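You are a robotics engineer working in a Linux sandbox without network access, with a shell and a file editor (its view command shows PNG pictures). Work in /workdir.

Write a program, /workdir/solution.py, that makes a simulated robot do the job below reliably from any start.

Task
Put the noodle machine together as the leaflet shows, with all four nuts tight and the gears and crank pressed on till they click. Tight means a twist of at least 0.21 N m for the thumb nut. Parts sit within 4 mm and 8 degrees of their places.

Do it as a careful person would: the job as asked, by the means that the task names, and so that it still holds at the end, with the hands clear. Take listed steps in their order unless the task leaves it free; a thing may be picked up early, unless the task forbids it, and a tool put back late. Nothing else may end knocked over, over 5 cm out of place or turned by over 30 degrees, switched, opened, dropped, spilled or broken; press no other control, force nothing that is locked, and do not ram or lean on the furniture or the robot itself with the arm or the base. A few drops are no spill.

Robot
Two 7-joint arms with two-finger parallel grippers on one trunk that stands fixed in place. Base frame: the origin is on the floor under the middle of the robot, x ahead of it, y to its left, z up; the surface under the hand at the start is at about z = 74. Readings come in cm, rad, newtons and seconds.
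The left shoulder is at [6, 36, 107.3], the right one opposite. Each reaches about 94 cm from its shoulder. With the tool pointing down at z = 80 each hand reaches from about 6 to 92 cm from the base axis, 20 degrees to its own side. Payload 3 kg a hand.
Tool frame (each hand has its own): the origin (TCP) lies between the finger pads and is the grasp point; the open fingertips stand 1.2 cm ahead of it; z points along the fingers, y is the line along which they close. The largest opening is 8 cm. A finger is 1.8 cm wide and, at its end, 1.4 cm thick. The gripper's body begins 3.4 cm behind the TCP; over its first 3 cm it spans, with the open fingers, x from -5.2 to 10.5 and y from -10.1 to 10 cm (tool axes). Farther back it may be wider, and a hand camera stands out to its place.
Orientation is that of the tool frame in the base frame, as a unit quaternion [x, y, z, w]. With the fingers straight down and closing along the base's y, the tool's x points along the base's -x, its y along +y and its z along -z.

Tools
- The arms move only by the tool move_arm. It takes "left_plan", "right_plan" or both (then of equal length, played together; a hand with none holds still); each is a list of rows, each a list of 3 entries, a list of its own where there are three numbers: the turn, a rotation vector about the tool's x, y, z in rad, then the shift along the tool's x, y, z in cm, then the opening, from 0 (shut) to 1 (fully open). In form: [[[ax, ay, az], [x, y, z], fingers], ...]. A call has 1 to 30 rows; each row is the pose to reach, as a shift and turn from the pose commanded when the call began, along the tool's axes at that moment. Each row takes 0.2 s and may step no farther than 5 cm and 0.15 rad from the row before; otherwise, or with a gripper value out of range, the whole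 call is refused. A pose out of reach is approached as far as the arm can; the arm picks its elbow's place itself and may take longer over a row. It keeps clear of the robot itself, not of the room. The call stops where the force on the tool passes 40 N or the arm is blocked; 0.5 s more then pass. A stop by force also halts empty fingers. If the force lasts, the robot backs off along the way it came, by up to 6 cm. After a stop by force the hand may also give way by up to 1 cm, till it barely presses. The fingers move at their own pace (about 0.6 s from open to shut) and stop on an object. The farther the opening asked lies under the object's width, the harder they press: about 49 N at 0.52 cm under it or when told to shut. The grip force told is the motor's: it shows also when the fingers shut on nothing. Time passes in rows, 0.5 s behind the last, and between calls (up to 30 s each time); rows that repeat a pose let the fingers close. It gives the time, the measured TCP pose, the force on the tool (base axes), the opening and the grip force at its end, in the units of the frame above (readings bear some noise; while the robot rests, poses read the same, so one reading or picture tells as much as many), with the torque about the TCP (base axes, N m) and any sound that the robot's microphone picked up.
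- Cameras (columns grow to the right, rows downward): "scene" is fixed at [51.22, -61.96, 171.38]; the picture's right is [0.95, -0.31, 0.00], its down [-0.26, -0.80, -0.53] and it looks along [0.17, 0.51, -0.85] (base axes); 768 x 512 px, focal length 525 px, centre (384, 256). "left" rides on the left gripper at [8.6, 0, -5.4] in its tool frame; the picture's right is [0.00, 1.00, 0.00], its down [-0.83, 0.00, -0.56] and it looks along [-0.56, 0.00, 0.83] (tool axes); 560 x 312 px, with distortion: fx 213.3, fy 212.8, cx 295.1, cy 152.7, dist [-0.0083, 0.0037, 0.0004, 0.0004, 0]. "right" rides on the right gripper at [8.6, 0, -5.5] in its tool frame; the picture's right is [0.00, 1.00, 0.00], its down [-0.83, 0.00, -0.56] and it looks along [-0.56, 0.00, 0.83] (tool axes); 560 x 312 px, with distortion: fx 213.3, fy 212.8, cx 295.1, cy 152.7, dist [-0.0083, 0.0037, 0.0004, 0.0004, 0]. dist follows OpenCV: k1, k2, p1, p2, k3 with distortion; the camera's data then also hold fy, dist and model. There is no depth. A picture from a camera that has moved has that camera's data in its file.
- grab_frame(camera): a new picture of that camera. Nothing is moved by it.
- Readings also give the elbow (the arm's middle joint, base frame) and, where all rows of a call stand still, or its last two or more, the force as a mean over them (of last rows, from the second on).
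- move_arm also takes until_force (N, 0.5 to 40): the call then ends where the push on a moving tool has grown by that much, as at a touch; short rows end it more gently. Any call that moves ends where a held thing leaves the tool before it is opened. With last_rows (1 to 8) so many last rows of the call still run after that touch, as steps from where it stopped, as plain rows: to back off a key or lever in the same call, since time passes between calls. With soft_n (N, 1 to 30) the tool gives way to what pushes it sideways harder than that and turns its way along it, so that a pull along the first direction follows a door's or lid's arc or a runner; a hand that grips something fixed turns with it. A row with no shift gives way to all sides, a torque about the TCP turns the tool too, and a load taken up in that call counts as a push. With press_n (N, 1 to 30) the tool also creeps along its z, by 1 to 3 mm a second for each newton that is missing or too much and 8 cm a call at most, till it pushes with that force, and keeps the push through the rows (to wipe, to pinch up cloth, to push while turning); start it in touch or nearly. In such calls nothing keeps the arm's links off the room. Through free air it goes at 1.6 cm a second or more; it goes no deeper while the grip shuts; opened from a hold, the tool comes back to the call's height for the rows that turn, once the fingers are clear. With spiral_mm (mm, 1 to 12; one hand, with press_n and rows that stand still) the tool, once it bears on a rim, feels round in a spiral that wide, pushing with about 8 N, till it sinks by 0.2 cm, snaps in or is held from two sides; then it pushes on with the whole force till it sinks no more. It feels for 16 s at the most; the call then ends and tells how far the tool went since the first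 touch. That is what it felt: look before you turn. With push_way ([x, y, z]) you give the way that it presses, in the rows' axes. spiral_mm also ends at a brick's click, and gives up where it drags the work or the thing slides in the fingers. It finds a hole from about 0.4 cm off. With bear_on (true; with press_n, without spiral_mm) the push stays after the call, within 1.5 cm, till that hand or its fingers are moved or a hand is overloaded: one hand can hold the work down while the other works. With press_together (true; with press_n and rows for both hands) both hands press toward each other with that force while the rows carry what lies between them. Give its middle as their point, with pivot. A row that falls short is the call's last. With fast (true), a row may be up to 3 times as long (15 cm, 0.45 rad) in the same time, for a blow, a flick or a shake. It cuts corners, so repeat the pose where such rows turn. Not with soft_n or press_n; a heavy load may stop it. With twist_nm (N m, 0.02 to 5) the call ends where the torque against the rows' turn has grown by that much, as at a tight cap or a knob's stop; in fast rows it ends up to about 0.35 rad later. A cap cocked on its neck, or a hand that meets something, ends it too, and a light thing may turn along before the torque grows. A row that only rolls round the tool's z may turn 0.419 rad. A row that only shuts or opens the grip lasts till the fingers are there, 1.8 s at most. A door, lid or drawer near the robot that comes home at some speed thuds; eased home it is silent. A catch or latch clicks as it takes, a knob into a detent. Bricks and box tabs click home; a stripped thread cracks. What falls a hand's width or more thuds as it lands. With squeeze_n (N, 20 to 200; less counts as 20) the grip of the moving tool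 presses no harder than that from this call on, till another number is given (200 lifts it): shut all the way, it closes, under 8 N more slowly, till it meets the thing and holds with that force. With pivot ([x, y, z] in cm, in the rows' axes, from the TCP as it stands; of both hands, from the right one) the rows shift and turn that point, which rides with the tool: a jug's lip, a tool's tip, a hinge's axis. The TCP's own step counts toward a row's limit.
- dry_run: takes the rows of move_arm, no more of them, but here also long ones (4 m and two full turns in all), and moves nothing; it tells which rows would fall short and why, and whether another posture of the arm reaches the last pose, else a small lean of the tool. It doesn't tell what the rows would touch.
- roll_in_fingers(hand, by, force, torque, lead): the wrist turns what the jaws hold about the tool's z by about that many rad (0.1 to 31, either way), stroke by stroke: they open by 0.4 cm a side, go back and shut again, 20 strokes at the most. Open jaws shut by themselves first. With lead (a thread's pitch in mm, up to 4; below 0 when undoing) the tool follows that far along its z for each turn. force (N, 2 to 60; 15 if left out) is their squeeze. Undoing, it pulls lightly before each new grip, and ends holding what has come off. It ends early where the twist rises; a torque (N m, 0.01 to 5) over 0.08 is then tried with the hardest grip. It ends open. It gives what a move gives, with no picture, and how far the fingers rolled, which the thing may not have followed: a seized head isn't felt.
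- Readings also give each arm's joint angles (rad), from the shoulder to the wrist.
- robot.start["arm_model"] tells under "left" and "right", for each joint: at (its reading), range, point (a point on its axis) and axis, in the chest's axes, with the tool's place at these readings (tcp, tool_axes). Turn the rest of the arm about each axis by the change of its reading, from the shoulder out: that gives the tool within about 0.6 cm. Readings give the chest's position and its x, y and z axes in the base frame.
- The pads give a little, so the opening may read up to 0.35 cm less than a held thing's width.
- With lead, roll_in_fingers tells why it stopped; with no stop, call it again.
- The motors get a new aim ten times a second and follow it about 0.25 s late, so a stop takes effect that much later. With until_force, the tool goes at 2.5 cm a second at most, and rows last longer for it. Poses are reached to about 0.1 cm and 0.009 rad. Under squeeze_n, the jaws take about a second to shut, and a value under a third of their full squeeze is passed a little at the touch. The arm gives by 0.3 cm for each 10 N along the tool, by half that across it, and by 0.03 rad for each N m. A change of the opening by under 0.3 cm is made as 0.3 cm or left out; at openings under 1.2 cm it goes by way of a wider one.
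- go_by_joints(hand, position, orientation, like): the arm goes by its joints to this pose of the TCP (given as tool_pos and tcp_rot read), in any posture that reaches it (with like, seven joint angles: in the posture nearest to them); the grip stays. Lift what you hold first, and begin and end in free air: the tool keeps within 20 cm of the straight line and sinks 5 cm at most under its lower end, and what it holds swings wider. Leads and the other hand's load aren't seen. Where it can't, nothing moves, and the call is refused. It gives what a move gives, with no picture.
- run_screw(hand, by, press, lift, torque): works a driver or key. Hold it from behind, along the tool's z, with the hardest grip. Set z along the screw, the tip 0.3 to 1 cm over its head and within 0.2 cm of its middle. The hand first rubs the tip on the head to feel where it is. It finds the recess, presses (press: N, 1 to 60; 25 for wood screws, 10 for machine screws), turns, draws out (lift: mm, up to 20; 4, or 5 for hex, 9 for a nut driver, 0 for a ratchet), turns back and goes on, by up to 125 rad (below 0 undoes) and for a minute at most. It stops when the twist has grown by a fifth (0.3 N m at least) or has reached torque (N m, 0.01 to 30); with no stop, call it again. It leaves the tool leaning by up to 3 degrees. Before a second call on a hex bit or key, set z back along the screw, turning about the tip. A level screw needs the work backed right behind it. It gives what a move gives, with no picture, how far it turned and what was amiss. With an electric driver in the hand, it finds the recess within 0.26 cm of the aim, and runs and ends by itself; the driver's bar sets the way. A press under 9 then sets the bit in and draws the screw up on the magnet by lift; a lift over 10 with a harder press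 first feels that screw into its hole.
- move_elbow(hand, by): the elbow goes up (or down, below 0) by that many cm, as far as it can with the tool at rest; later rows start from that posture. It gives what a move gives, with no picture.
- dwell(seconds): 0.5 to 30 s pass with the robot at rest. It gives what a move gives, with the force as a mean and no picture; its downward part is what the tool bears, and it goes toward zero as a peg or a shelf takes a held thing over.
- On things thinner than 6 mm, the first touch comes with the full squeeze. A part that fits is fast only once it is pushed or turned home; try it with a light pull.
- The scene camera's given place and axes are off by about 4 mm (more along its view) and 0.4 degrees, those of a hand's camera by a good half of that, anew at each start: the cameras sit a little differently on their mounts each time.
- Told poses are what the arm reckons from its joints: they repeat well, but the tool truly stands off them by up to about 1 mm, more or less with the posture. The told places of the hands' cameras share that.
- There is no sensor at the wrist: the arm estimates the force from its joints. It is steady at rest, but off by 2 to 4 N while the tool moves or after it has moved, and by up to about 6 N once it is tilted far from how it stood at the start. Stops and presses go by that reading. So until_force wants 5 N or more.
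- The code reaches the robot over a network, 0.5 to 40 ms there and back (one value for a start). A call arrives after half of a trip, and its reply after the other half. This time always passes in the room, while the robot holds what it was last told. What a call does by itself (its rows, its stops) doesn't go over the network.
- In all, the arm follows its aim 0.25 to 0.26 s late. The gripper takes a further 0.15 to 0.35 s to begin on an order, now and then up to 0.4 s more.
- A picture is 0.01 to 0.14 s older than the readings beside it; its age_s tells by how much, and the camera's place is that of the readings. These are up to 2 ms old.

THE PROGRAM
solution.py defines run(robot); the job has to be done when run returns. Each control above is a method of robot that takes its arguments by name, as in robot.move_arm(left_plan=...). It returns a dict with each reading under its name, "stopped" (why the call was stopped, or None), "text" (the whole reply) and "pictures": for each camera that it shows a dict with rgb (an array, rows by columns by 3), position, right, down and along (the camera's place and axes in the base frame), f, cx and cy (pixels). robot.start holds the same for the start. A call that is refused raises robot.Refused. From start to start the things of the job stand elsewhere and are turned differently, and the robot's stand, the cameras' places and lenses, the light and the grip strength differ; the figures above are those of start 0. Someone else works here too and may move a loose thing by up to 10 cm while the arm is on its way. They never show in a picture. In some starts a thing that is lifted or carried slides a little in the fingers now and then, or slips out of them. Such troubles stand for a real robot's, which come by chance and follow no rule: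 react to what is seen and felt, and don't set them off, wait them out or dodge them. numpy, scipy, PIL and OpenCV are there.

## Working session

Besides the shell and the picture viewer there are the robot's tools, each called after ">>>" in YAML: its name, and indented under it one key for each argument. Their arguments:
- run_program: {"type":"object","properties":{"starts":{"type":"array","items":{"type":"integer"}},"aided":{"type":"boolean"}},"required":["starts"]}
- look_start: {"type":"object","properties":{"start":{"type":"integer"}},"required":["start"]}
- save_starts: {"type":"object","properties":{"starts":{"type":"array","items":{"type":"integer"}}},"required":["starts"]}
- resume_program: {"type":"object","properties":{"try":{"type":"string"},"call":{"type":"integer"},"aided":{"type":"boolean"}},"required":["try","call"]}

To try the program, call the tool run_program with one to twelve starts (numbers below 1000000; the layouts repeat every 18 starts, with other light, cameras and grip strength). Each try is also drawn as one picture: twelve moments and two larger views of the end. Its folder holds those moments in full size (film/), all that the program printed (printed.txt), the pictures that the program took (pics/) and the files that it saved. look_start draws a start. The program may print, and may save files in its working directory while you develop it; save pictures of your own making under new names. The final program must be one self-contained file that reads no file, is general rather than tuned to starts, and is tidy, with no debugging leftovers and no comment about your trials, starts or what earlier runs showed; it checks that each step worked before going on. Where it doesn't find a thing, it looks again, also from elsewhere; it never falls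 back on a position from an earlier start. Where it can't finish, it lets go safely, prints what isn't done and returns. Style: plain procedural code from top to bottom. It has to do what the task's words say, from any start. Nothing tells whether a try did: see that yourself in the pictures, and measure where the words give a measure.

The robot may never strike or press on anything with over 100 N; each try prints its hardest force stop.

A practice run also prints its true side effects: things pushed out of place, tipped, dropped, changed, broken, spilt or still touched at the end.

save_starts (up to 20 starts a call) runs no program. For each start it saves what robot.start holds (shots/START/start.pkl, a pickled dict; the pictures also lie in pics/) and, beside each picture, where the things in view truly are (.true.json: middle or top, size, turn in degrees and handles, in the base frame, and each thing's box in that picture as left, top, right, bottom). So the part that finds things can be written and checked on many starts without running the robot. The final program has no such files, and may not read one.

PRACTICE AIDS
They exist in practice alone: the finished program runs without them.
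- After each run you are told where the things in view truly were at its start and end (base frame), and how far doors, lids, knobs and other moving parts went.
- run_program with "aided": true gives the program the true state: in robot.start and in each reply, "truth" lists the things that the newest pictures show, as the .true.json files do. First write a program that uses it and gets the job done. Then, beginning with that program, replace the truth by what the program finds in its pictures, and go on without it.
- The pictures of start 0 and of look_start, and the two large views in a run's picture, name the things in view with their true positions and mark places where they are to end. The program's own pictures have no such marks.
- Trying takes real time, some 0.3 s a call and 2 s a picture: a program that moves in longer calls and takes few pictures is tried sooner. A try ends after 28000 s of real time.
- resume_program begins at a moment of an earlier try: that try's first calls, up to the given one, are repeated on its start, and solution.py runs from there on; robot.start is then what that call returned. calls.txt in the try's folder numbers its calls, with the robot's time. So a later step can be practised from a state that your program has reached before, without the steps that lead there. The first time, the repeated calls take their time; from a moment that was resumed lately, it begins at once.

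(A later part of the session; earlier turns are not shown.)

```bash
cd /workdir/dev; cat src/70_job*; 
```

```text
# ------------------------------------------------------------------ handling the parts

def grips(hand, width):
    return max(0.15, width - 0.45) < reading(hand, 'grip_width') < width + 0.3


def check_grip(hand):
    if not grips(hand, STATE['load']['width']):
        raise Mishap('it has slipped')


def reach_in(hand, T, width):
    """Bring the fingers gently round a part and shut them. Tells whether they hold it."""
    if feel(hand, T @ shift(z=-3.5)) > 0.3 or feel(hand, T) > 0.3:
        raise Mishap('the fingers met something on their way in')
    set_fingers(hand, 0)
    note(f"gripped {reading(hand, 'finger_force')}", inverse(T) @ tool(hand))
    if grips(hand, width):
        return True
    set_fingers(hand, max(width, reading(hand, 'grip_width')) + PLAY)
    return False


def take(carry):
    """Look at the part from close by, take it and lift it. Tells whether it lay as planned."""
    part, hand, grasp = carry['part'], carry['hand'], carry['grasp']
    go(hand, carry['take'] @ shift(z=-STANDOFF), grasp['width'] + PLAY)
    T = look_closely(hand, part) @ carry['take']
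    off = apart(T, carry['take'])[0]
    if off > 0.8 or off > 0.12 and strain(hand, T) + crowding(T, grasp['width'], obstacles(part), {}) == np.inf:
        return False
    home = T @ inverse(grasp['tool']), part['T']
    part.update(home=home, T=None, held=inverse(grasp['tool']), width=grasp['width'])
    if not reach_in(hand, T, grasp['width']):
        raise Mishap('the fingers did not close on it as they should')
    STATE['load'] = part
    move(hand, shift(z=3) @ tool(hand), 0.8)
    check_grip(hand)
    return True


def hand_over(carry):
    """Hold the load out where both arms can get to, and take it with the other hand."""
    part, pinch, grasp = carry['part'], carry['giver']['grasp'], carry['grasp']
    giver, taker, back = carry['giver']['hand'], carry['hand'], shift(z=-2 * STANDOFF)
    HANDS[taker]['opening'] = grasp['width'] + PLAY
    for T in meetings(carry, obstacles(None)):
        target = T @ carry['taker']
        if can_meet(giver, route(giver, T), taker, route(taker, target @ back) + [target]):
            break
    else:
        raise Mishap('the hands cannot meet')
    go(giver, T)
    check_grip(giver)
    measure_load(giver)
    T = tool(giver) @ part['held'] @ pinch['tool'] @ carry['taker']
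    T, free = HANDS[taker]['frame'] @ inverse(HANDS[giver]['frame']) @ T, taker
    try:
        go(taker, T @ back)
        if not reach_in(taker, T, grasp['width']):
            raise Mishap('the other hand did not get hold of it')
        STATE['hand'], free = taker, giver
        part.update(home=None, held=inverse(grasp['tool']), width=grasp['width'])
        set_fingers(giver, pinch['width'] + PLAY)
    finally:
        draw_back(free, 2 * STANDOFF)
        park(free)
    check_grip(taker)


def release(hand, T, play):
    """Leave the load at a pose."""
    part, STATE['load'] = STATE['load'], None
    part['T'] = T
    set_fingers(hand, part['width'] + play)


def draw_back(hand, by=STANDOFF):
    move(hand, tool(hand) @ shift(z=-2.5), 0.8)
    move(hand, within_reach(hand, tool(hand) @ shift(z=2.5 - by)))


def set_down(hand, T, lies):
    """Stand the load on the table or its rest: it is lowered to a pose, and settles as it lies."""
    part = STATE['load']
    go(hand, shift(z=4) @ T @ inverse(part['held']))
    check_grip(hand)
    measure_load(hand)
    move(hand, within_reach(hand, shift(z=1.5) @ T @ inverse(part['held'])))
    feel(hand, shift(z=-0.3) @ T @ inverse(part['held']), force=6, step=0.15)
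    release(hand, lies, PLAY)
    draw_back(hand)


def put_away(hand):
    """Put the load back where it lay or, if it has been turned over since, on a spare place."""
    part, points = STATE['load'], obstacles(None)
    if part['home']:
        return set_down(hand, *part['home'])
    grasp = dict(tool=inverse(part['held']), width=part['width'])
    for place in spare_places(part, part['model']['upright'], tool(hand)[:3, 3], points):
        cost, T = best_hold(hand, part, grasp, place, points)
        if cost < np.inf:
            return set_down(hand, T @ part['held'], place['T'])
    raise Mishap('there is no place to put it down')


def drag(part, hand, touch, way):
    """Draw a part along with the shut fingertips on its top. Any but a strap may tip or roll
    on the way, so it has to be looked for afterwards."""
    go(hand, touch @ shift(z=-STANDOFF), 0)
    touch = look_closely(hand, part) @ touch
    move(hand, within_reach(hand, shift(z=1.5) @ touch, 0))
    feel(hand, shift(z=-0.3) @ touch, force=6, step=0.15)
    axes = tool(hand)[:3, :3]
    play(hand, [pose(way @ axes * k / 10) for k in range(1, 11)], press_n=7, push_way=(-UP @ axes).tolist())
    part['last'] = pose((tool(hand) - touch)[:3, 3] * (1, 1, 0)) @ part['T']
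    part['T'] = part['last'] if part['kind'] == 'strap' else None
    move(hand, shift(z=4) @ tool(hand))


# ------------------------------------------------------------------ fitting the parts

# How far over its seat a part stops when it is merely put on, and how much more it may be.
STOPS = {'roller': (0, 0.6), 'keeper': (0, 0.25), 'strap': (0, 0.4), 'nut': (0.68, 0.25),
         'gear': (0, 0.6), 'crank': (0, 0.6), 'chute': (0, 0.3)}
CLICKING = ('gear', 'crank')
PITCH = 0.1 / (2 * np.pi)       # how far a nut sinks for each rad


def check_load(hand, goal, carry):
    """Measure the load, and make sure that it can still be seated as it sits in the fingers."""
    part = carry['part']
    check_grip(hand)
    if not measure_load(hand) and not part['mishaps']:
        raise Mishap('it cannot be made out in the fingers')
    T = goal @ inverse(part['held'])
    slid, turned = apart(part['held'], inverse(carry['grasp']['tool']))
    if slid > 0.3 or turned > 3:
        if strain(hand, T) + crowding(T, part['width'], obstacles(part), carry['goal']) == np.inf:
            raise Mishap('it has slid too far in the fingers')


def insert(hand, goal, carry):
    """Feel the load into its seat. After a miss, measure it again and aim a little to the side."""
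    part, way = carry['part'], carry['goal']['way']
    out, (stop, leeway) = unit(way), STOPS[part['kind'].split()[-1]]
    across = np.array([unit(np.cross(out, axis)) for axis in ((1, 0, 0), np.cross(out, (1, 0, 0)))])
    for aside in ((0, 0), (0, 0), (0.12, 0), (-0.12, 0), (0, 0.12), (0, -0.12)):
        check_load(hand, goal, carry)
        target = pose(stop * out + aside @ across) @ goal @ inverse(part['held'])
        move(hand, pose(way - (stop + 0.6) * out) @ target)
        beyond = 0 if 'roller' in part['kind'] else 0.25
        short = feel(hand, pose(-beyond * out) @ target, force=7, step=0.3) - beyond
        check_grip(hand)
        note(f'short {short:.2f}', inverse(target) @ tool(hand))
        if short > leeway and 'roller' not in part['kind']:
            short = (push(hand, -out, 10, spiral_mm=2) - target)[:3, 3] @ out
            check_grip(hand)
            note(f'spiral {short:.2f}', inverse(target) @ tool(hand))
        if -0.6 < short < leeway:
            return
        move(hand, pose(way - (stop + short) * out) @ tool(hand), 0.5)
    raise Mishap('it does not go into its seat')


def press_home(hand, way):
    """Press a gear or the crank on, harder and harder, until it clicks."""
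    for force, farther in ((15, 0), (23, 0), (30, 0), (30, 0.25), (30, 0.5), (30, 0.8), (30, 1.2)):
        if not STATE['clicked']:
            push(hand, -unit(way), force, farther)
            note(f'pressed {force} {farther}', tool(hand))
    if not STATE['clicked']:
        raise Mishap('it does not click')


def turn_nut(nut, by, torque):
    """Turn a nut on by an angle in rad, or till the twist reaches a torque; tells if it has."""
    hand = nut['hand']
    grip = nut['grip'] @ shift(z=-nut['proud'])
    grip = grip @ spin('z', np.degrees(attitude(hand, grip)[1] - 1.5))
    HANDS[hand]['opening'] = 4
    if apart(tool(hand), grip)[0] > 1:
        go(hand, grip @ shift(z=-3))
    move(hand, grip, 0.6)
    reply = call('roll_in_fingers', hand=hand, by=by, lead=1, torque=torque, force=30)
    note(f"turned {by} {torque} {reply['stopped']} {attitude(hand, tool(hand))[1]:.2f}", inverse(grip) @ tool(hand))
    rolled = re.search(r'rolled: (\S+)', reply['text'])
    nut['proud'] = max(0, nut['proud'] - PITCH * float(rolled[1] if rolled else 0))
    return 'twist' in (reply['stopped'] or '')


def fit_part(carry):
    """Seat the load and let it go. A nut is run down, but not yet tightened."""
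    hand, part, seat = carry['hand'], carry['part'], carry['goal']
    goal = HANDS[hand]['frame'] @ inverse(STATE['frame']) @ carry['leave'] @ inverse(carry['grasp']['tool'])
    if not part['kind'].endswith(CLICKING):
        leave_edge(hand)
    go(hand, pose(seat['way']) @ goal @ inverse(part['held']))
    STATE['clicked'] = False
    try:
        insert(hand, goal, carry)
        if part['kind'].endswith(CLICKING):
            press_home(hand, seat['way'])
    except Mishap:
        follow(hand, between(hand, tool(hand), pose(seat['way']) @ goal @ inverse(part['held']), 0.5))
        raise
    release(hand, pose((seat['T'] - goal)[:3, 3] * UP) @ goal, RELEASE)
    part['fitted'] = True
    if part['kind'] == 'nut':
        part.update(hand=hand, grip=goal @ carry['grasp']['tool'], proud=STOPS['nut'][0])
        set_fingers(hand, 4)
        for _ in range(3):
            turn_nut(part, 12, 0.08)
    draw_back(hand)
    if not part['kind'].endswith(CLICKING):
        check_seat(hand, part)


def tighten(nut, torque, by, calls):
    """Turn a nut until the twist reaches a torque; tells whether it has."""
    for _ in range(calls):
        try:
            if turn_nut(nut, by, torque):
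                draw_back(nut['hand'], 4)
                return True
        except Mishap as mishap:
            print(f'nut: {mishap}')
            recover()
    recover()
    return False


def tighten_nuts():
    """Make both nuts of a strap snug and only then tight, since one alone would tilt the strap.
    A last short twist gives them a margin. Tells whether all four are tight."""
    nuts = [part for part in PARTS if part['kind'] == 'nut']
    for side in SIDES:
        pair = [nut for nut in nuts if side * apply(inverse(STATE['frame']), nut['T'][:3, 3])[1] > 0]
        for nut in pair:
            tighten(nut, 0.08, 12, 6)
        for nut in pair[::-1]:
            nut['tight'] = tighten(nut, 0.25, 6, 6)
        for nut in pair:
            nut['tight'] |= tighten(nut, 0.36, 3, 2)
    return all(nut['tight'] for nut in nuts)


# ------------------------------------------------------------------ the job

def recover():
    """After a mishap: put away what is still held, and get the hand into free air."""
    for attempt in range(4):
        hand, part = STATE['hand'], STATE['load']
        try:
            if part and grips(hand, part['width']) and attempt < 3:
                return put_away(hand)
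            if part and grips(hand, part['width']):
                feel(hand, shift(z=table() - tool(hand)[2, 3]) @ tool(hand), force=6)
                set_fingers(hand, part['width'] + PLAY)
            if part:
                part['last'], STATE['load'] = tool(hand), None
            return draw_back(hand, 4)
        except Mishap as mishap:
            print(f'while making good: {mishap}')


def carry_out(carry):
    if take(carry.get('giver', carry)):
        if 'giver' in carry:
            hand_over(carry)
        if 'way' in carry['goal']:
            fit_part(carry)
        else:
            set_down(carry['hand'], carry['leave'] @ inverse(carry['grasp']['tool']), carry['goal']['T'])


def advance(kind, seat):
    """Bring a part of a kind one carry nearer to its seat, and tell whether there was a way to.
    If not, such parts may have been mistaken, so they are to be looked for anew."""
    loose = [part for part in PARTS if part['kind'] == kind and not part['fitted']]
    for part in PARTS:
        needed = part['kind'] == kind and all(other['T'] is None for other in loose)
        if part['T'] is None and (needed or not part.get('missing')):
            search(part)
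    loose = [part for part in loose if part['T'] is not None]
    carry = plan(loose, seat)
    stroke = None if carry else first_of(map(plan_drag, sorted(loose, key=lambda part: part['T'][0, 3])))
    if stroke:
        note(f"plan drag {kind} {stroke['hand']} {stroke['way']} False", stroke['touch'])
        drag(**stroke)
        return True
    carry = carry or first_of(map(plan_clearing, loose))
    if carry is None:
        for part in loose:
            part.update(T=None, last=part['T'])
        return False
    note(f"plan {carry['part']['kind']} {carry['hand']} {carry['cost']:.1f} {'giver' in carry} {'way' in carry['goal']}", carry['leave'])
    try:
        carry_out(carry)
    except Mishap:
        carry['part']['mishaps'].append(tool(STATE['hand']))
        raise
    return True


def do_step(kind, T, way):
    """Fit one more part of a kind. Tells whether that worked."""
    fitted, stuck = sum(part['fitted'] for part in PARTS), 0
    for _ in range(20):
        try:
            stuck += not advance(kind, seat_of(kind, T, way))
        except Mishap as mishap:
            print(f'{kind}: {mishap}')
            recover()
        if sum(part['fitted'] for part in PARTS) > fitted or stuck > 2:
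            break
    return sum(part['fitted'] for part in PARTS) > fitted


def begin(robot):
    """Until the frame is found, it is taken to be somewhere on the table ahead."""
    STATE.update(robot=robot, readings=dict(robot.start), frame=shift(70, 0, 74),
                 hand='left', load=None, clicked=False)
    HANDS.update({hand: dict(lens=dict(mount=CAMERAS[hand]), opening=8) for hand in SHOULDERS})
    PARTS[:] = [dict(kind=kind, model=MODELS[kind], T=None, fitted=False, mishaps=[]) for kind, _, _ in STEPS]


def assemble():
    """Go through the leaflet's steps in their order, as far as they work."""
    find_everything()
    for count, (kind, T, way) in enumerate(STEPS):
        if count in (0, len(SLOTS)):
            STATE['before'] = picture_frame()
        if kind == 'red gear' and not tighten_nuts() or not do_step(kind, T, way):
            break


def run(robot):
    begin(robot)
    for action in (assemble, lambda: park(STATE['hand'])):
        try:
            action()
        except Mishap as mishap:
            print(mishap)
    undone = [f"fit a {part['kind']}" for part in PARTS if not part['fitted']]
    undone += ['tighten a nut' for part in PARTS if part['kind'] == 'nut' and not part.get('tight')]
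    print('not done: ' + ', '.join(undone) if undone else 'the noodle machine is put together')
```

```bash
cd /workdir/dev; cat src/10_geometry* src/20_models*
```

```text
"""Put the noodle machine together.

Every part is modelled as a few boxes and rods. The hand cameras find the parts by colour and
fit the models to their edges. Each part is then picked, measured in the fingers, felt into its
seat and looked at again. Lengths are in cm and angles in degrees; poses are 4 x 4 matrices.
"""
import re
from collections import Counter
from itertools import islice

import cv2
import numpy as np
from scipy.ndimage import map_coordinates, maximum_filter1d
from scipy.spatial.transform import Rotation


# ------------------------------------------------------------------ poses

def pose(position=(0, 0, 0), rotation=np.eye(3)):
    T = np.eye(4)
    T[:3, :3], T[:3, 3] = rotation, position
    return T


def shift(x=0, y=0, z=0):
    return pose((x, y, z))


def spin(axis, degrees):
    return pose(rotation=Rotation.from_euler(axis, degrees, degrees=True).as_matrix())


def nudge(step):
    """The pose for a shift and a rotation vector in rad, given as six numbers."""
    return pose(step[:3], Rotation.from_rotvec(step[3:]).as_matrix())


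def rotvec(T):
    return Rotation.from_matrix(T[:3, :3]).as_rotvec()


def inverse(T):
    return pose(-T[:3, :3].T @ T[:3, 3], T[:3, :3].T)


def apply(T, points):
    return np.asarray(points, float) @ T[:3, :3].T + T[:3, 3]


def unit(v):
    return v / np.maximum(np.linalg.norm(v, axis=-1, keepdims=True), 1e-9)


def apart(A, B):
    """Distance and angle between two poses."""
    return np.linalg.norm(A[:3, 3] - B[:3, 3]), np.degrees(np.linalg.norm(rotvec(inverse(A) @ B)))


def lattice(*axes):
    return np.stack(np.meshgrid(*axes, indexing='ij'), -1).reshape(-1, len(axes))


# ------------------------------------------------------------------ solids
# A solid is a row of 16 numbers: centre, rotation, half sizes, and 1 for a rod along its z.

def box(x, y, z):
    low, high = np.sort([x, y, z], axis=1).T
    return np.r_[(low + high) / 2, np.eye(3).ravel(), (high - low) / 2, 0]


def rod(radius, z, x=0, y=0):
    return np.r_[x, y, np.mean(z), np.eye(3).ravel(), radius, radius, np.ptp(z) / 2, 1]


def span(half, middle=0):
    return middle - half, middle + half


def moved(T, solids):
    solids = np.array(solids, ndmin=2)
    solids[:, :3] = apply(T, solids[:, :3])
    solids[:, 3:12] = (T[:3, :3] @ solids[:, 3:12].reshape(-1, 3, 3)).reshape(-1, 9)
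    return solids


def place_of(solid):
    return pose(solid[:3], solid[3:12].reshape(3, 3))


def seen_from(solids, points):
    """The points in the own axes of each solid."""
    return (points[None] - solids[:, None, :3]) @ solids[:, 3:12].reshape(-1, 3, 3)


def distance(solids, points):
    """Signed distance of each point from the nearest solid."""
    local = seen_from(solids, points)
    out = np.abs(local) - solids[:, None, 12:15]
    rods = solids[:, 15] > 0
    out[rods, :, 0] = np.hypot(local[rods, :, 0], local[rods, :, 1]) - solids[rods, 12:13]
    out[rods, :, 1] = -99
    return (np.linalg.norm(np.maximum(out, 0), axis=2) + np.minimum(out.max(2), 0)).min(0)


def hidden(solids, eye, points, grow):
    """Which points the solids, grown by a margin, hide from the eye."""
    start = seen_from(solids, eye[None])
    ray = seen_from(solids, points) - start + 1e-9
    half = solids[:, None, 12:15] + grow
    a, b = (-half - start) / ray, (half - start) / ray
    near, far = np.minimum(a, b).max(2), np.maximum(a, b).min(2)
    rods = solids[:, 15] > 0
    start, ray = start[rods, :, :2], ray[rods, :, :2]
    A, B = (ray * ray).sum(2), (ray * start).sum(2)
    root = np.sqrt(np.maximum(B * B - A * ((start * start).sum(2) - half[rods, :, 0] ** 2), 0))
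    near[rods] = np.maximum(near[rods], (-B - root) / A)
    far[rods] = np.minimum(far[rods], (-B + root) / A)
    return ((near < far) & (near < 1) & (far > 0)).any(0)


def skin(solids, spacing):
    """Points all over the surface of the solids."""
    points = []
    for solid in solids:
        p = lattice(*[np.linspace(-1, 1, int(2 * half / spacing) + 2) for half in solid[12:15]])
        p = p[np.abs(p).max(1) == 1]
        if solid[15]:
            p[:, :2] = unit(p[:, :2]) * np.abs(p[:, :2]).max(1, keepdims=True)
        points.append(apply(place_of(solid), p * solid[12:15]))
    points = np.vstack(points)
    return points[distance(solids, points) > -0.01]


# ------------------------------------------------------------------ edges
# An edge sample is a row of 6 numbers: a point and the direction of the edge there.

def line(start, end, spacing=0.3):
    start, end = np.array(start, float), np.array(end, float)
    count = max(1, int(np.linalg.norm(end - start) / spacing))
    steps = np.arange(1, count + 1)[:, None] / (count + 1)
    return np.c_[start + steps * (end - start), np.tile(unit(end - start), (count, 1))]


def ring(radius, z, x=0, y=0):
    angles = np.linspace(0, 2 * np.pi, int(8 + 14 * radius), endpoint=False)
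    c, s = np.cos(angles), np.sin(angles)
    return np.c_[x + radius * c, y + radius * s, z + 0 * c, -s, c, 0 * c]


def moved_edges(T, edges):
    return np.c_[apply(T, edges[:, :3]), edges[:, 3:] @ T[:3, :3].T]


def sharp_edges(solids):
    """The edges of the solids that stand free of the other solids."""
    found = []
    for index, solid in enumerate(solids):
        half = solid[12:15]
        if solid[15]:
            edges = [ring(half[0], z) for z in span(half[2])]
        else:
            corners = lattice(*[(-1, 1)] * 3)
            edges = [line(a * half, b * half) for a in corners for b in corners
                     if (a != b).sum() == 1 and a.sum() < b.sum()]
        edges = moved_edges(place_of(solid), np.vstack(edges))
        if len(solids) > 1:
            edges = edges[distance(np.delete(solids, index, 0), edges[:, :3]) > 0.03]
        found.append(edges)
    return np.vstack(found)


def outline(model, eye):
    """The edges of a model, with the flanks of its rods as they show from the eye."""
    edges = [model['edges']]
    for solid in model['rods']:
        radius, half = solid[12], solid[14]
        x, y, _ = apply(inverse(place_of(solid)), eye)
        for side in (-1, 1):
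            angle = np.arctan2(y, x) + side * np.arccos(radius / max(np.hypot(x, y), radius))
            at = radius * np.cos(angle), radius * np.sin(angle)
            edges.append(moved_edges(place_of(solid), line((*at, -half), (*at, half))))
    return np.vstack(edges)


# ------------------------------------------------------------------ the things

SIDES = (-1, 1)
DOWN = spin('y', 180)                    # the tool points down, its camera toward the robot
SLOTS = (-6.67, -2.96, 1.59, 6.19)       # along the frame, from the front
WALL, STUD = 7.49, 9.31                  # the studs stand at (+-STUD, +-WALL) of the frame
LYING = spin('x', 90)                    # a roller's z, its long end, points to the right
ROUND = [spin('z', angle) for angle in range(0, 360, 15)]
TWO_WAYS = [np.eye(4), spin('z', 180)]


def resting(surface, tip):
    """The pose of a part that stands on the origin, tipped in a given way."""
    points = apply(tip, surface)
    return pose(-np.r_[points.mean(0)[:2], points[:, 2].min()]) @ tip


def make_model(colour, solids, grasps, pinches=(), holes=(), plain=(), turns=(np.eye(4),),
               tips=(np.eye(4),), raised=0):
    """A part. Its plain solids show neither its colour nor sharp edges, and its turns leave it the
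    same. Its tips are the ways in which it can lie on the table; it is laid out in the first of
    them, raised on a rest or not. Its grasps seat it, its pinches serve when it has fallen."""
    coloured = np.array(solids)
    solids = np.vstack([coloured, *plain])
    surface = skin(solids, 0.45)
    rests = [resting(surface, tip) for tip in tips]
    return dict(colour=colour, coloured=coloured, solids=solids, skin=surface, turns=turns,
                edges=np.vstack([sharp_edges(coloured), *holes]), rods=coloured[coloured[:, 15] > 0],
                upright=rests[0], rests=[shift(z=raised) @ rests[0]] * (raised > 0) + rests,
                grasps=sorted(grasps, key=lambda grasp: grasp['cost']),
                pinches=sorted(pinches, key=lambda grasp: grasp['cost']))


def make_grasp(point, width, yaw=0, lean=0, cost=0, seats=True):
    """The tool's pose on a part. A positive lean lowers the camera's side of the hand.
    A grasp that does not seat the part serves only to shift it on the table."""
    return dict(tool=pose(point) @ spin('z', yaw) @ spin('y', -lean) @ DOWN, width=width,
                cost=cost + abs(lean) / 30, seats=seats)


def make_pinches(point, width, turn=np.eye(4)):
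    """Grasps from all round the line through a point that runs along the y of a turn."""
    return [dict(tool=pose(point) @ turn @ spin('y', angle) @ way @ shift(z=-back), width=width,
                 cost=1 + back, seats=False)
            for angle in range(0, 360, 15) for way in TWO_WAYS for back in (0, 0.45, 0.85)]


def frame_model():
    """The frame's corners are chamfered, so only the edges that show true are listed."""
    ends = [-10.68] + [x + side * 0.65 for x in SLOTS for side in SIDES] + [10.68]
    solids = [box((-11.57, 15.0), span(9.83), (0, 0.5)), box((11.02, 14.3), span(5.45), (0, 9.74)),
              box((-10.8, -9.8), span(6.9), (0, 4))]
    lines = [((x, -y, z), (x, y, z)) for x, y, z in
             ((-11.57, 9.8, 0.5), (15.0, 9.8, 0.5), (11.02, 5.45, 9.74), (14.3, 5.45, 9.74))]
    rods = []
    for side in SIDES:
        wall = span(0.68, side * WALL)
        solids.append(box(span(10.68), wall, (0, 6.89)))
        rods += [rod(0.294, (11.1, 13.6), x, side * WALL) for x in span(STUD)]
        rods.append(rod(0.383, (9.74, 11.05), 12.6, side * 3.5))
        solids += [rod(0.294, (10.9, 14), x, side * WALL) for x in span(STUD)]
        solids.append(rod(0.383, (9.74, 11.25), 12.6, side * 3.5))
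        lines += [((-11, side * 9.83, 0.5), (14.5, side * 9.83, 0.5)),
                  ((11.02, side * 5.45, 9.74), (14.3, side * 5.45, 9.74))]
        lines += [((x, side * 8.17, 1.5), (x, side * 8.17, 6.89)) for x in span(10.68)]
        lines += [((x - 0.65, y, 6.89), (x + 0.65, y, 6.89)) for x in SLOTS for y in wall]
        lines += [((x, y, 6.89), (x, y, 10.65)) for x in ends for y in wall]
        for a, b in zip(ends[::2], ends[1::2]):
            solids.append(box((a, b), wall, (6.8, 10.9)))
            lines += [((a + 0.25, y, 10.9), (b - 0.25, y, 10.9)) for y in span(0.57, side * WALL)]
    edges = [line(start, end, 0.45) for start, end in lines]
    edges += [ring(0.385, 11.25, 12.6, y) for y in span(3.5)]
    return dict(colour='green', solids=np.array(solids), edges=np.vstack(edges), rods=rods,
                skin=skin(np.array(solids), 0.5))


def roller_model(colour, radius, long_end, cradle):
    solids = [rod(radius, span(6.52)), rod(0.585, (-8.68, -6.52)), rod(0.585, (6.52, long_end))]
    grasps = [make_grasp((0, -y * np.sign(yaw), 0.4), 2 * radius, yaw, cost=y + (yaw > 0))
              for yaw in (-90, 90) for y in (0, 0.5, 1)]
    grasps += [make_grasp((0, y, 0.4), 2 * radius, yaw, lean, cost=4 + abs(y))
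               for yaw in (-90, 90) for y in (0, -2, 2) for lean in (0, 15, -15, 30, -30)]
    for grasp in grasps:
        grasp['tool'] = inverse(LYING) @ grasp['tool']
    return make_model(colour, solids, grasps, turns=[spin('z', a) for a in range(-35, 36, 5)],
                      tips=[LYING], raised=cradle - radius)


def keeper_model(colour, half, legs):
    solids = [box(span(half), span(1.02), (2.08, 3.68))]
    solids += [box(span(0.59, x), span(0.61), (0, 2.08)) for x in span(legs)]
    leans = (0, 10, -10, 20, -20, 30, -30, -40)
    grasps = [make_grasp((x, 0, 3.25 + 0.008 * abs(lean)), 2.04, 0, lean, cost=abs(x) / 2)
              for x in (0, -1.4, 1.4) for lean in leans]
    grasps += [make_grasp((0, 0, 3.1), 2 * half, 90, lean, cost=1, seats=False) for lean in leans]
    pinches = make_pinches((0, 0, 2.88), 2 * half, spin('z', 90)) + make_pinches((1.4, 0, 2.88), 2.04)
    pinches += make_pinches((legs, 0, 1.84), 3.68, LYING)
    return make_model(colour, solids, grasps, pinches, turns=TWO_WAYS,
                      tips=[np.eye(4), LYING, spin('x', 180), spin('y', 90)])


def strap_model():
    grasps = [make_grasp((x, 0, height + 0.012 * abs(lean)), 1.8, 0, lean, cost=height - 1)
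              for x in span(0.67) for height in (1.0, 1.3) for lean in (0, 8, -8)]
    pinches = [pinch for x in span(5) for pinch in make_pinches((x, 0, 0.4), 0.8, LYING)]
    return make_model('black', [box(span(10.57), span(0.9), (0, 0.8))], grasps, pinches, turns=TWO_WAYS,
                      holes=[ring(0.38, 0.8, x) for x in span(STUD)], tips=[np.eye(4), LYING], raised=1.2)


def nut_model():
    grasps = [make_grasp((0, 0, 1.7), 2.8, 0, lean, cost=abs(lean) / 3) for lean in (0, -3, 3)]
    grasps += [make_grasp((0, 0, 1.7 + 0.004 * abs(lean)), 2.8, 0, lean, seats=False)
               for lean in (10, -10, 20, -20, -30, -40)]
    return make_model('grey', [rod(1.41, (0.6, 1.6)), rod(0.71, (0, 0.6))], grasps,
                      make_pinches((0, 0, 1.1), 2.8), holes=[ring(0.34, 1.6), ring(0.34, 0)],
                      turns=ROUND, tips=[spin('x', tip) for tip in (0, 41, 90, 180)])


def hub_grasps(height, yaws=(0,)):
    """Leaning grasps keep the wrist off the table once the hub's axis lies level."""
    return [make_grasp((0, 0, height + 0.01 * abs(lean)), 2.1, yaw, lean, abs(yaw) / 60, lean > 0)
            for yaw in yaws for lean in (0, 10, 15, 20, 25, 30, -10, -20, -30, -40)]


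def gear_model(colour, radius):
    askew = 180 - np.degrees(np.arctan2(1.38, radius - 0.95))
    return make_model(colour, [rod(1.03, (0.8, 2.18)), rod(radius, (0, 0.8))], hub_grasps(2.2),
                      make_pinches((0, 0, 0.4), 2 * radius + 0.1), holes=[ring(0.63, 2.18), ring(0.63, 0)],
                      turns=ROUND, tips=[spin('x', tip) for tip in (0, 90, askew, 180)])


def crank_model():
    pinches = make_pinches((5.1, 0, 4), 1.84, spin('z', 90)) + make_pinches((2.7, 0, 0.25), 0.5, LYING)
    return make_model('green', [rod(1.08, (0, 1.68)), box((0, 5.8), span(0.8), (0, 0.5))],
                      hub_grasps(1.8, (0, 15, -15, 30, -30)), pinches, holes=[ring(0.64, 1.68), ring(0.64, 0)],
                      plain=[rod(0.92, (0.5, 6.2), 5.1)], tips=[spin('x', tip) for tip in (0, 90, -90)])


def chute_model():
    solids = [box(span(3.6), span(5.62), (0, 0.35))]
    solids += [box(span(3.6), span(0.19, y), (0, 2.38)) for y in span(5.81)]
    grasps = [make_grasp((x, -5.81, 2.3), 0.38, yaw, lean, cost=abs(x) / 2) for x in (0, -1, 1)
              for yaw in (0, 180) for lean in (0, 8, -8, 16, -16, 24, -24, -32, -40)]
    return make_model('grey', solids, grasps, make_pinches((0, 0, 0.18), 7.2, spin('z', 90)), turns=TWO_WAYS,
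                      holes=[ring(0.46, z, 0, y) for y in span(3.5) for z in (0, 0.35)],
                      tips=[np.eye(4), spin('x', 180)])


FRAME = frame_model()
MODELS = {
    'drive roller': roller_model('grey', 2.19, 12.75, 3.0),
    'smooth roller': roller_model('grey', 2.19, 10.5, 3.0),
    'grooved roller': roller_model('gold', 1.77, 10.5, 2.6),
    'short keeper': keeper_model('gold', 2.85, 1.857),
    'long keeper': keeper_model('grey', 3.27, 2.316),
    'strap': strap_model(),
    'nut': nut_model(),
    'red gear': gear_model('red', 2.3),
    'black gear': gear_model('black', 2.3),
    'small gear': gear_model('grey', 1.75),
    'crank': crank_model(),
    'chute': chute_model(),
}


def axle(slot, out=0):
    return shift(SLOTS[slot], 0, 7.5) @ LYING @ shift(z=out)


# The leaflet's steps: the part, its seat in the frame and the way out of it to free air.
UP, RIGHT = np.array([0, 0, 1.0]), np.array([0, -1.0, 0])
STEPS = (
    [(kind, axle(slot), 4.0 * UP) for kind, slot in (
        ('drive roller', 3), ('smooth roller', 2), ('grooved roller', 1), ('grooved roller', 0))] +
    [(kind, shift(x, y, 8.17), 2.7 * UP) for y in (WALL, -WALL)
     for kind, x in (('short keeper', np.mean(SLOTS[:2])), ('long keeper', np.mean(SLOTS[2:])))] +
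    [('strap', shift(0, y, 11.85), 2.15 * UP) for y in span(WALL)] +
    [('nut', shift(x, y, 12.65), 1.35 * UP) for y in (WALL, -WALL) for x in (STUD, -STUD)] +
    [('red gear', axle(3, 8.25), 4.65 * RIGHT), ('black gear', axle(2, 8.25), 2.45 * RIGHT),
     ('small gear', axle(1, 8.25), 2.45 * RIGHT), ('small gear', axle(0, 8.25), 2.45 * RIGHT),
     ('crank', axle(3, 10.7) @ spin('z', -90), 2.2 * RIGHT),
     ('chute', shift(12.6, 0, 9.95), 1.3 * UP)])


# ------------------------------------------------------------------ the robot's hand

PLAY = 1.0              # the fingers open this much wider than a part to take it
RELEASE = 0.5           # and this much to let it go in its seat
SHOULDERS = {'left': np.array([6, 36, 107.3]), 'right': np.array([6, -36, 107.3])}
LENS = pose(rotation=np.array([[0, -0.8271, -0.5621], [1, 0, 0], [0, -0.5621, 0.8271]]))
CAMERAS = {'left': shift(8.585, 0, -5.5) @ LENS, 'right': shift(8.565, 0, -5.4) @ LENS}
HAND = np.array([
    box(span(2.1), span(10.1), (-10.8, -3.4)), box((-5.2, 0), span(1.8), (-8.1, -4.5)),
    box((7.6, 11.4), span(1.3), (-8.3, -5)), box((0, 8.3), span(1), (-10, -7)),
    rod(3.2, (-10.8, -7)), rod(4.6, (-16, -10.8)), rod(6, (-28, -16)),
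    box((0, 7), (-7, 0), (-15, -11.3))])


def fingers(opening):
    one = [box(span(0.9), (0, 1.4), (-0.7, 1.2)), box(span(0.9), (0.9, 2.7), (-3.4, -2.2)),
           *moved(shift(0, 1.4, 0) @ spin('x', 32), box(span(0.9), (-1.0, 0), (-2.7, 0)))]
    return np.vstack([moved(turn @ shift(y=opening / 2), one) for turn in TWO_WAYS])


def whole_hand(width):
    """The hand with the room that its fingers need to take a thing of that width."""
    return np.vstack([HAND, fingers(width), fingers(width + PLAY)])


def finger_model():
    """The edges that the hand's camera sees on the wide open fingers."""
    ends = [((0.9, 4.2, 0.964), (0.9, 5.3, 0.964)), ((0.9, 4.92, -0.59), (0.9, 4.92, 0.96)),
            ((0.9, 5.411, -0.49), (0.9, 5.411, 0.96)), ((-0.748, 4.05, -0.586), (-0.748, 4.75, -0.586)),
            ((-0.9, 4.767, -0.586), (0.9, 4.767, -0.586)), ((0.9, 5.348, -0.3), (0.9, 6.199, -1.5)),
            ((-0.9, 4.658, -0.3), (-0.9, 5.271, -1.5))]
    edges = np.vstack([line(start, end, 0.17) for start, end in ends])
    return dict(edges=np.vstack([edges, edges * [1, -1, 1, 1, -1, 1]]), rods=[])


FINGERS = finger_model()
```

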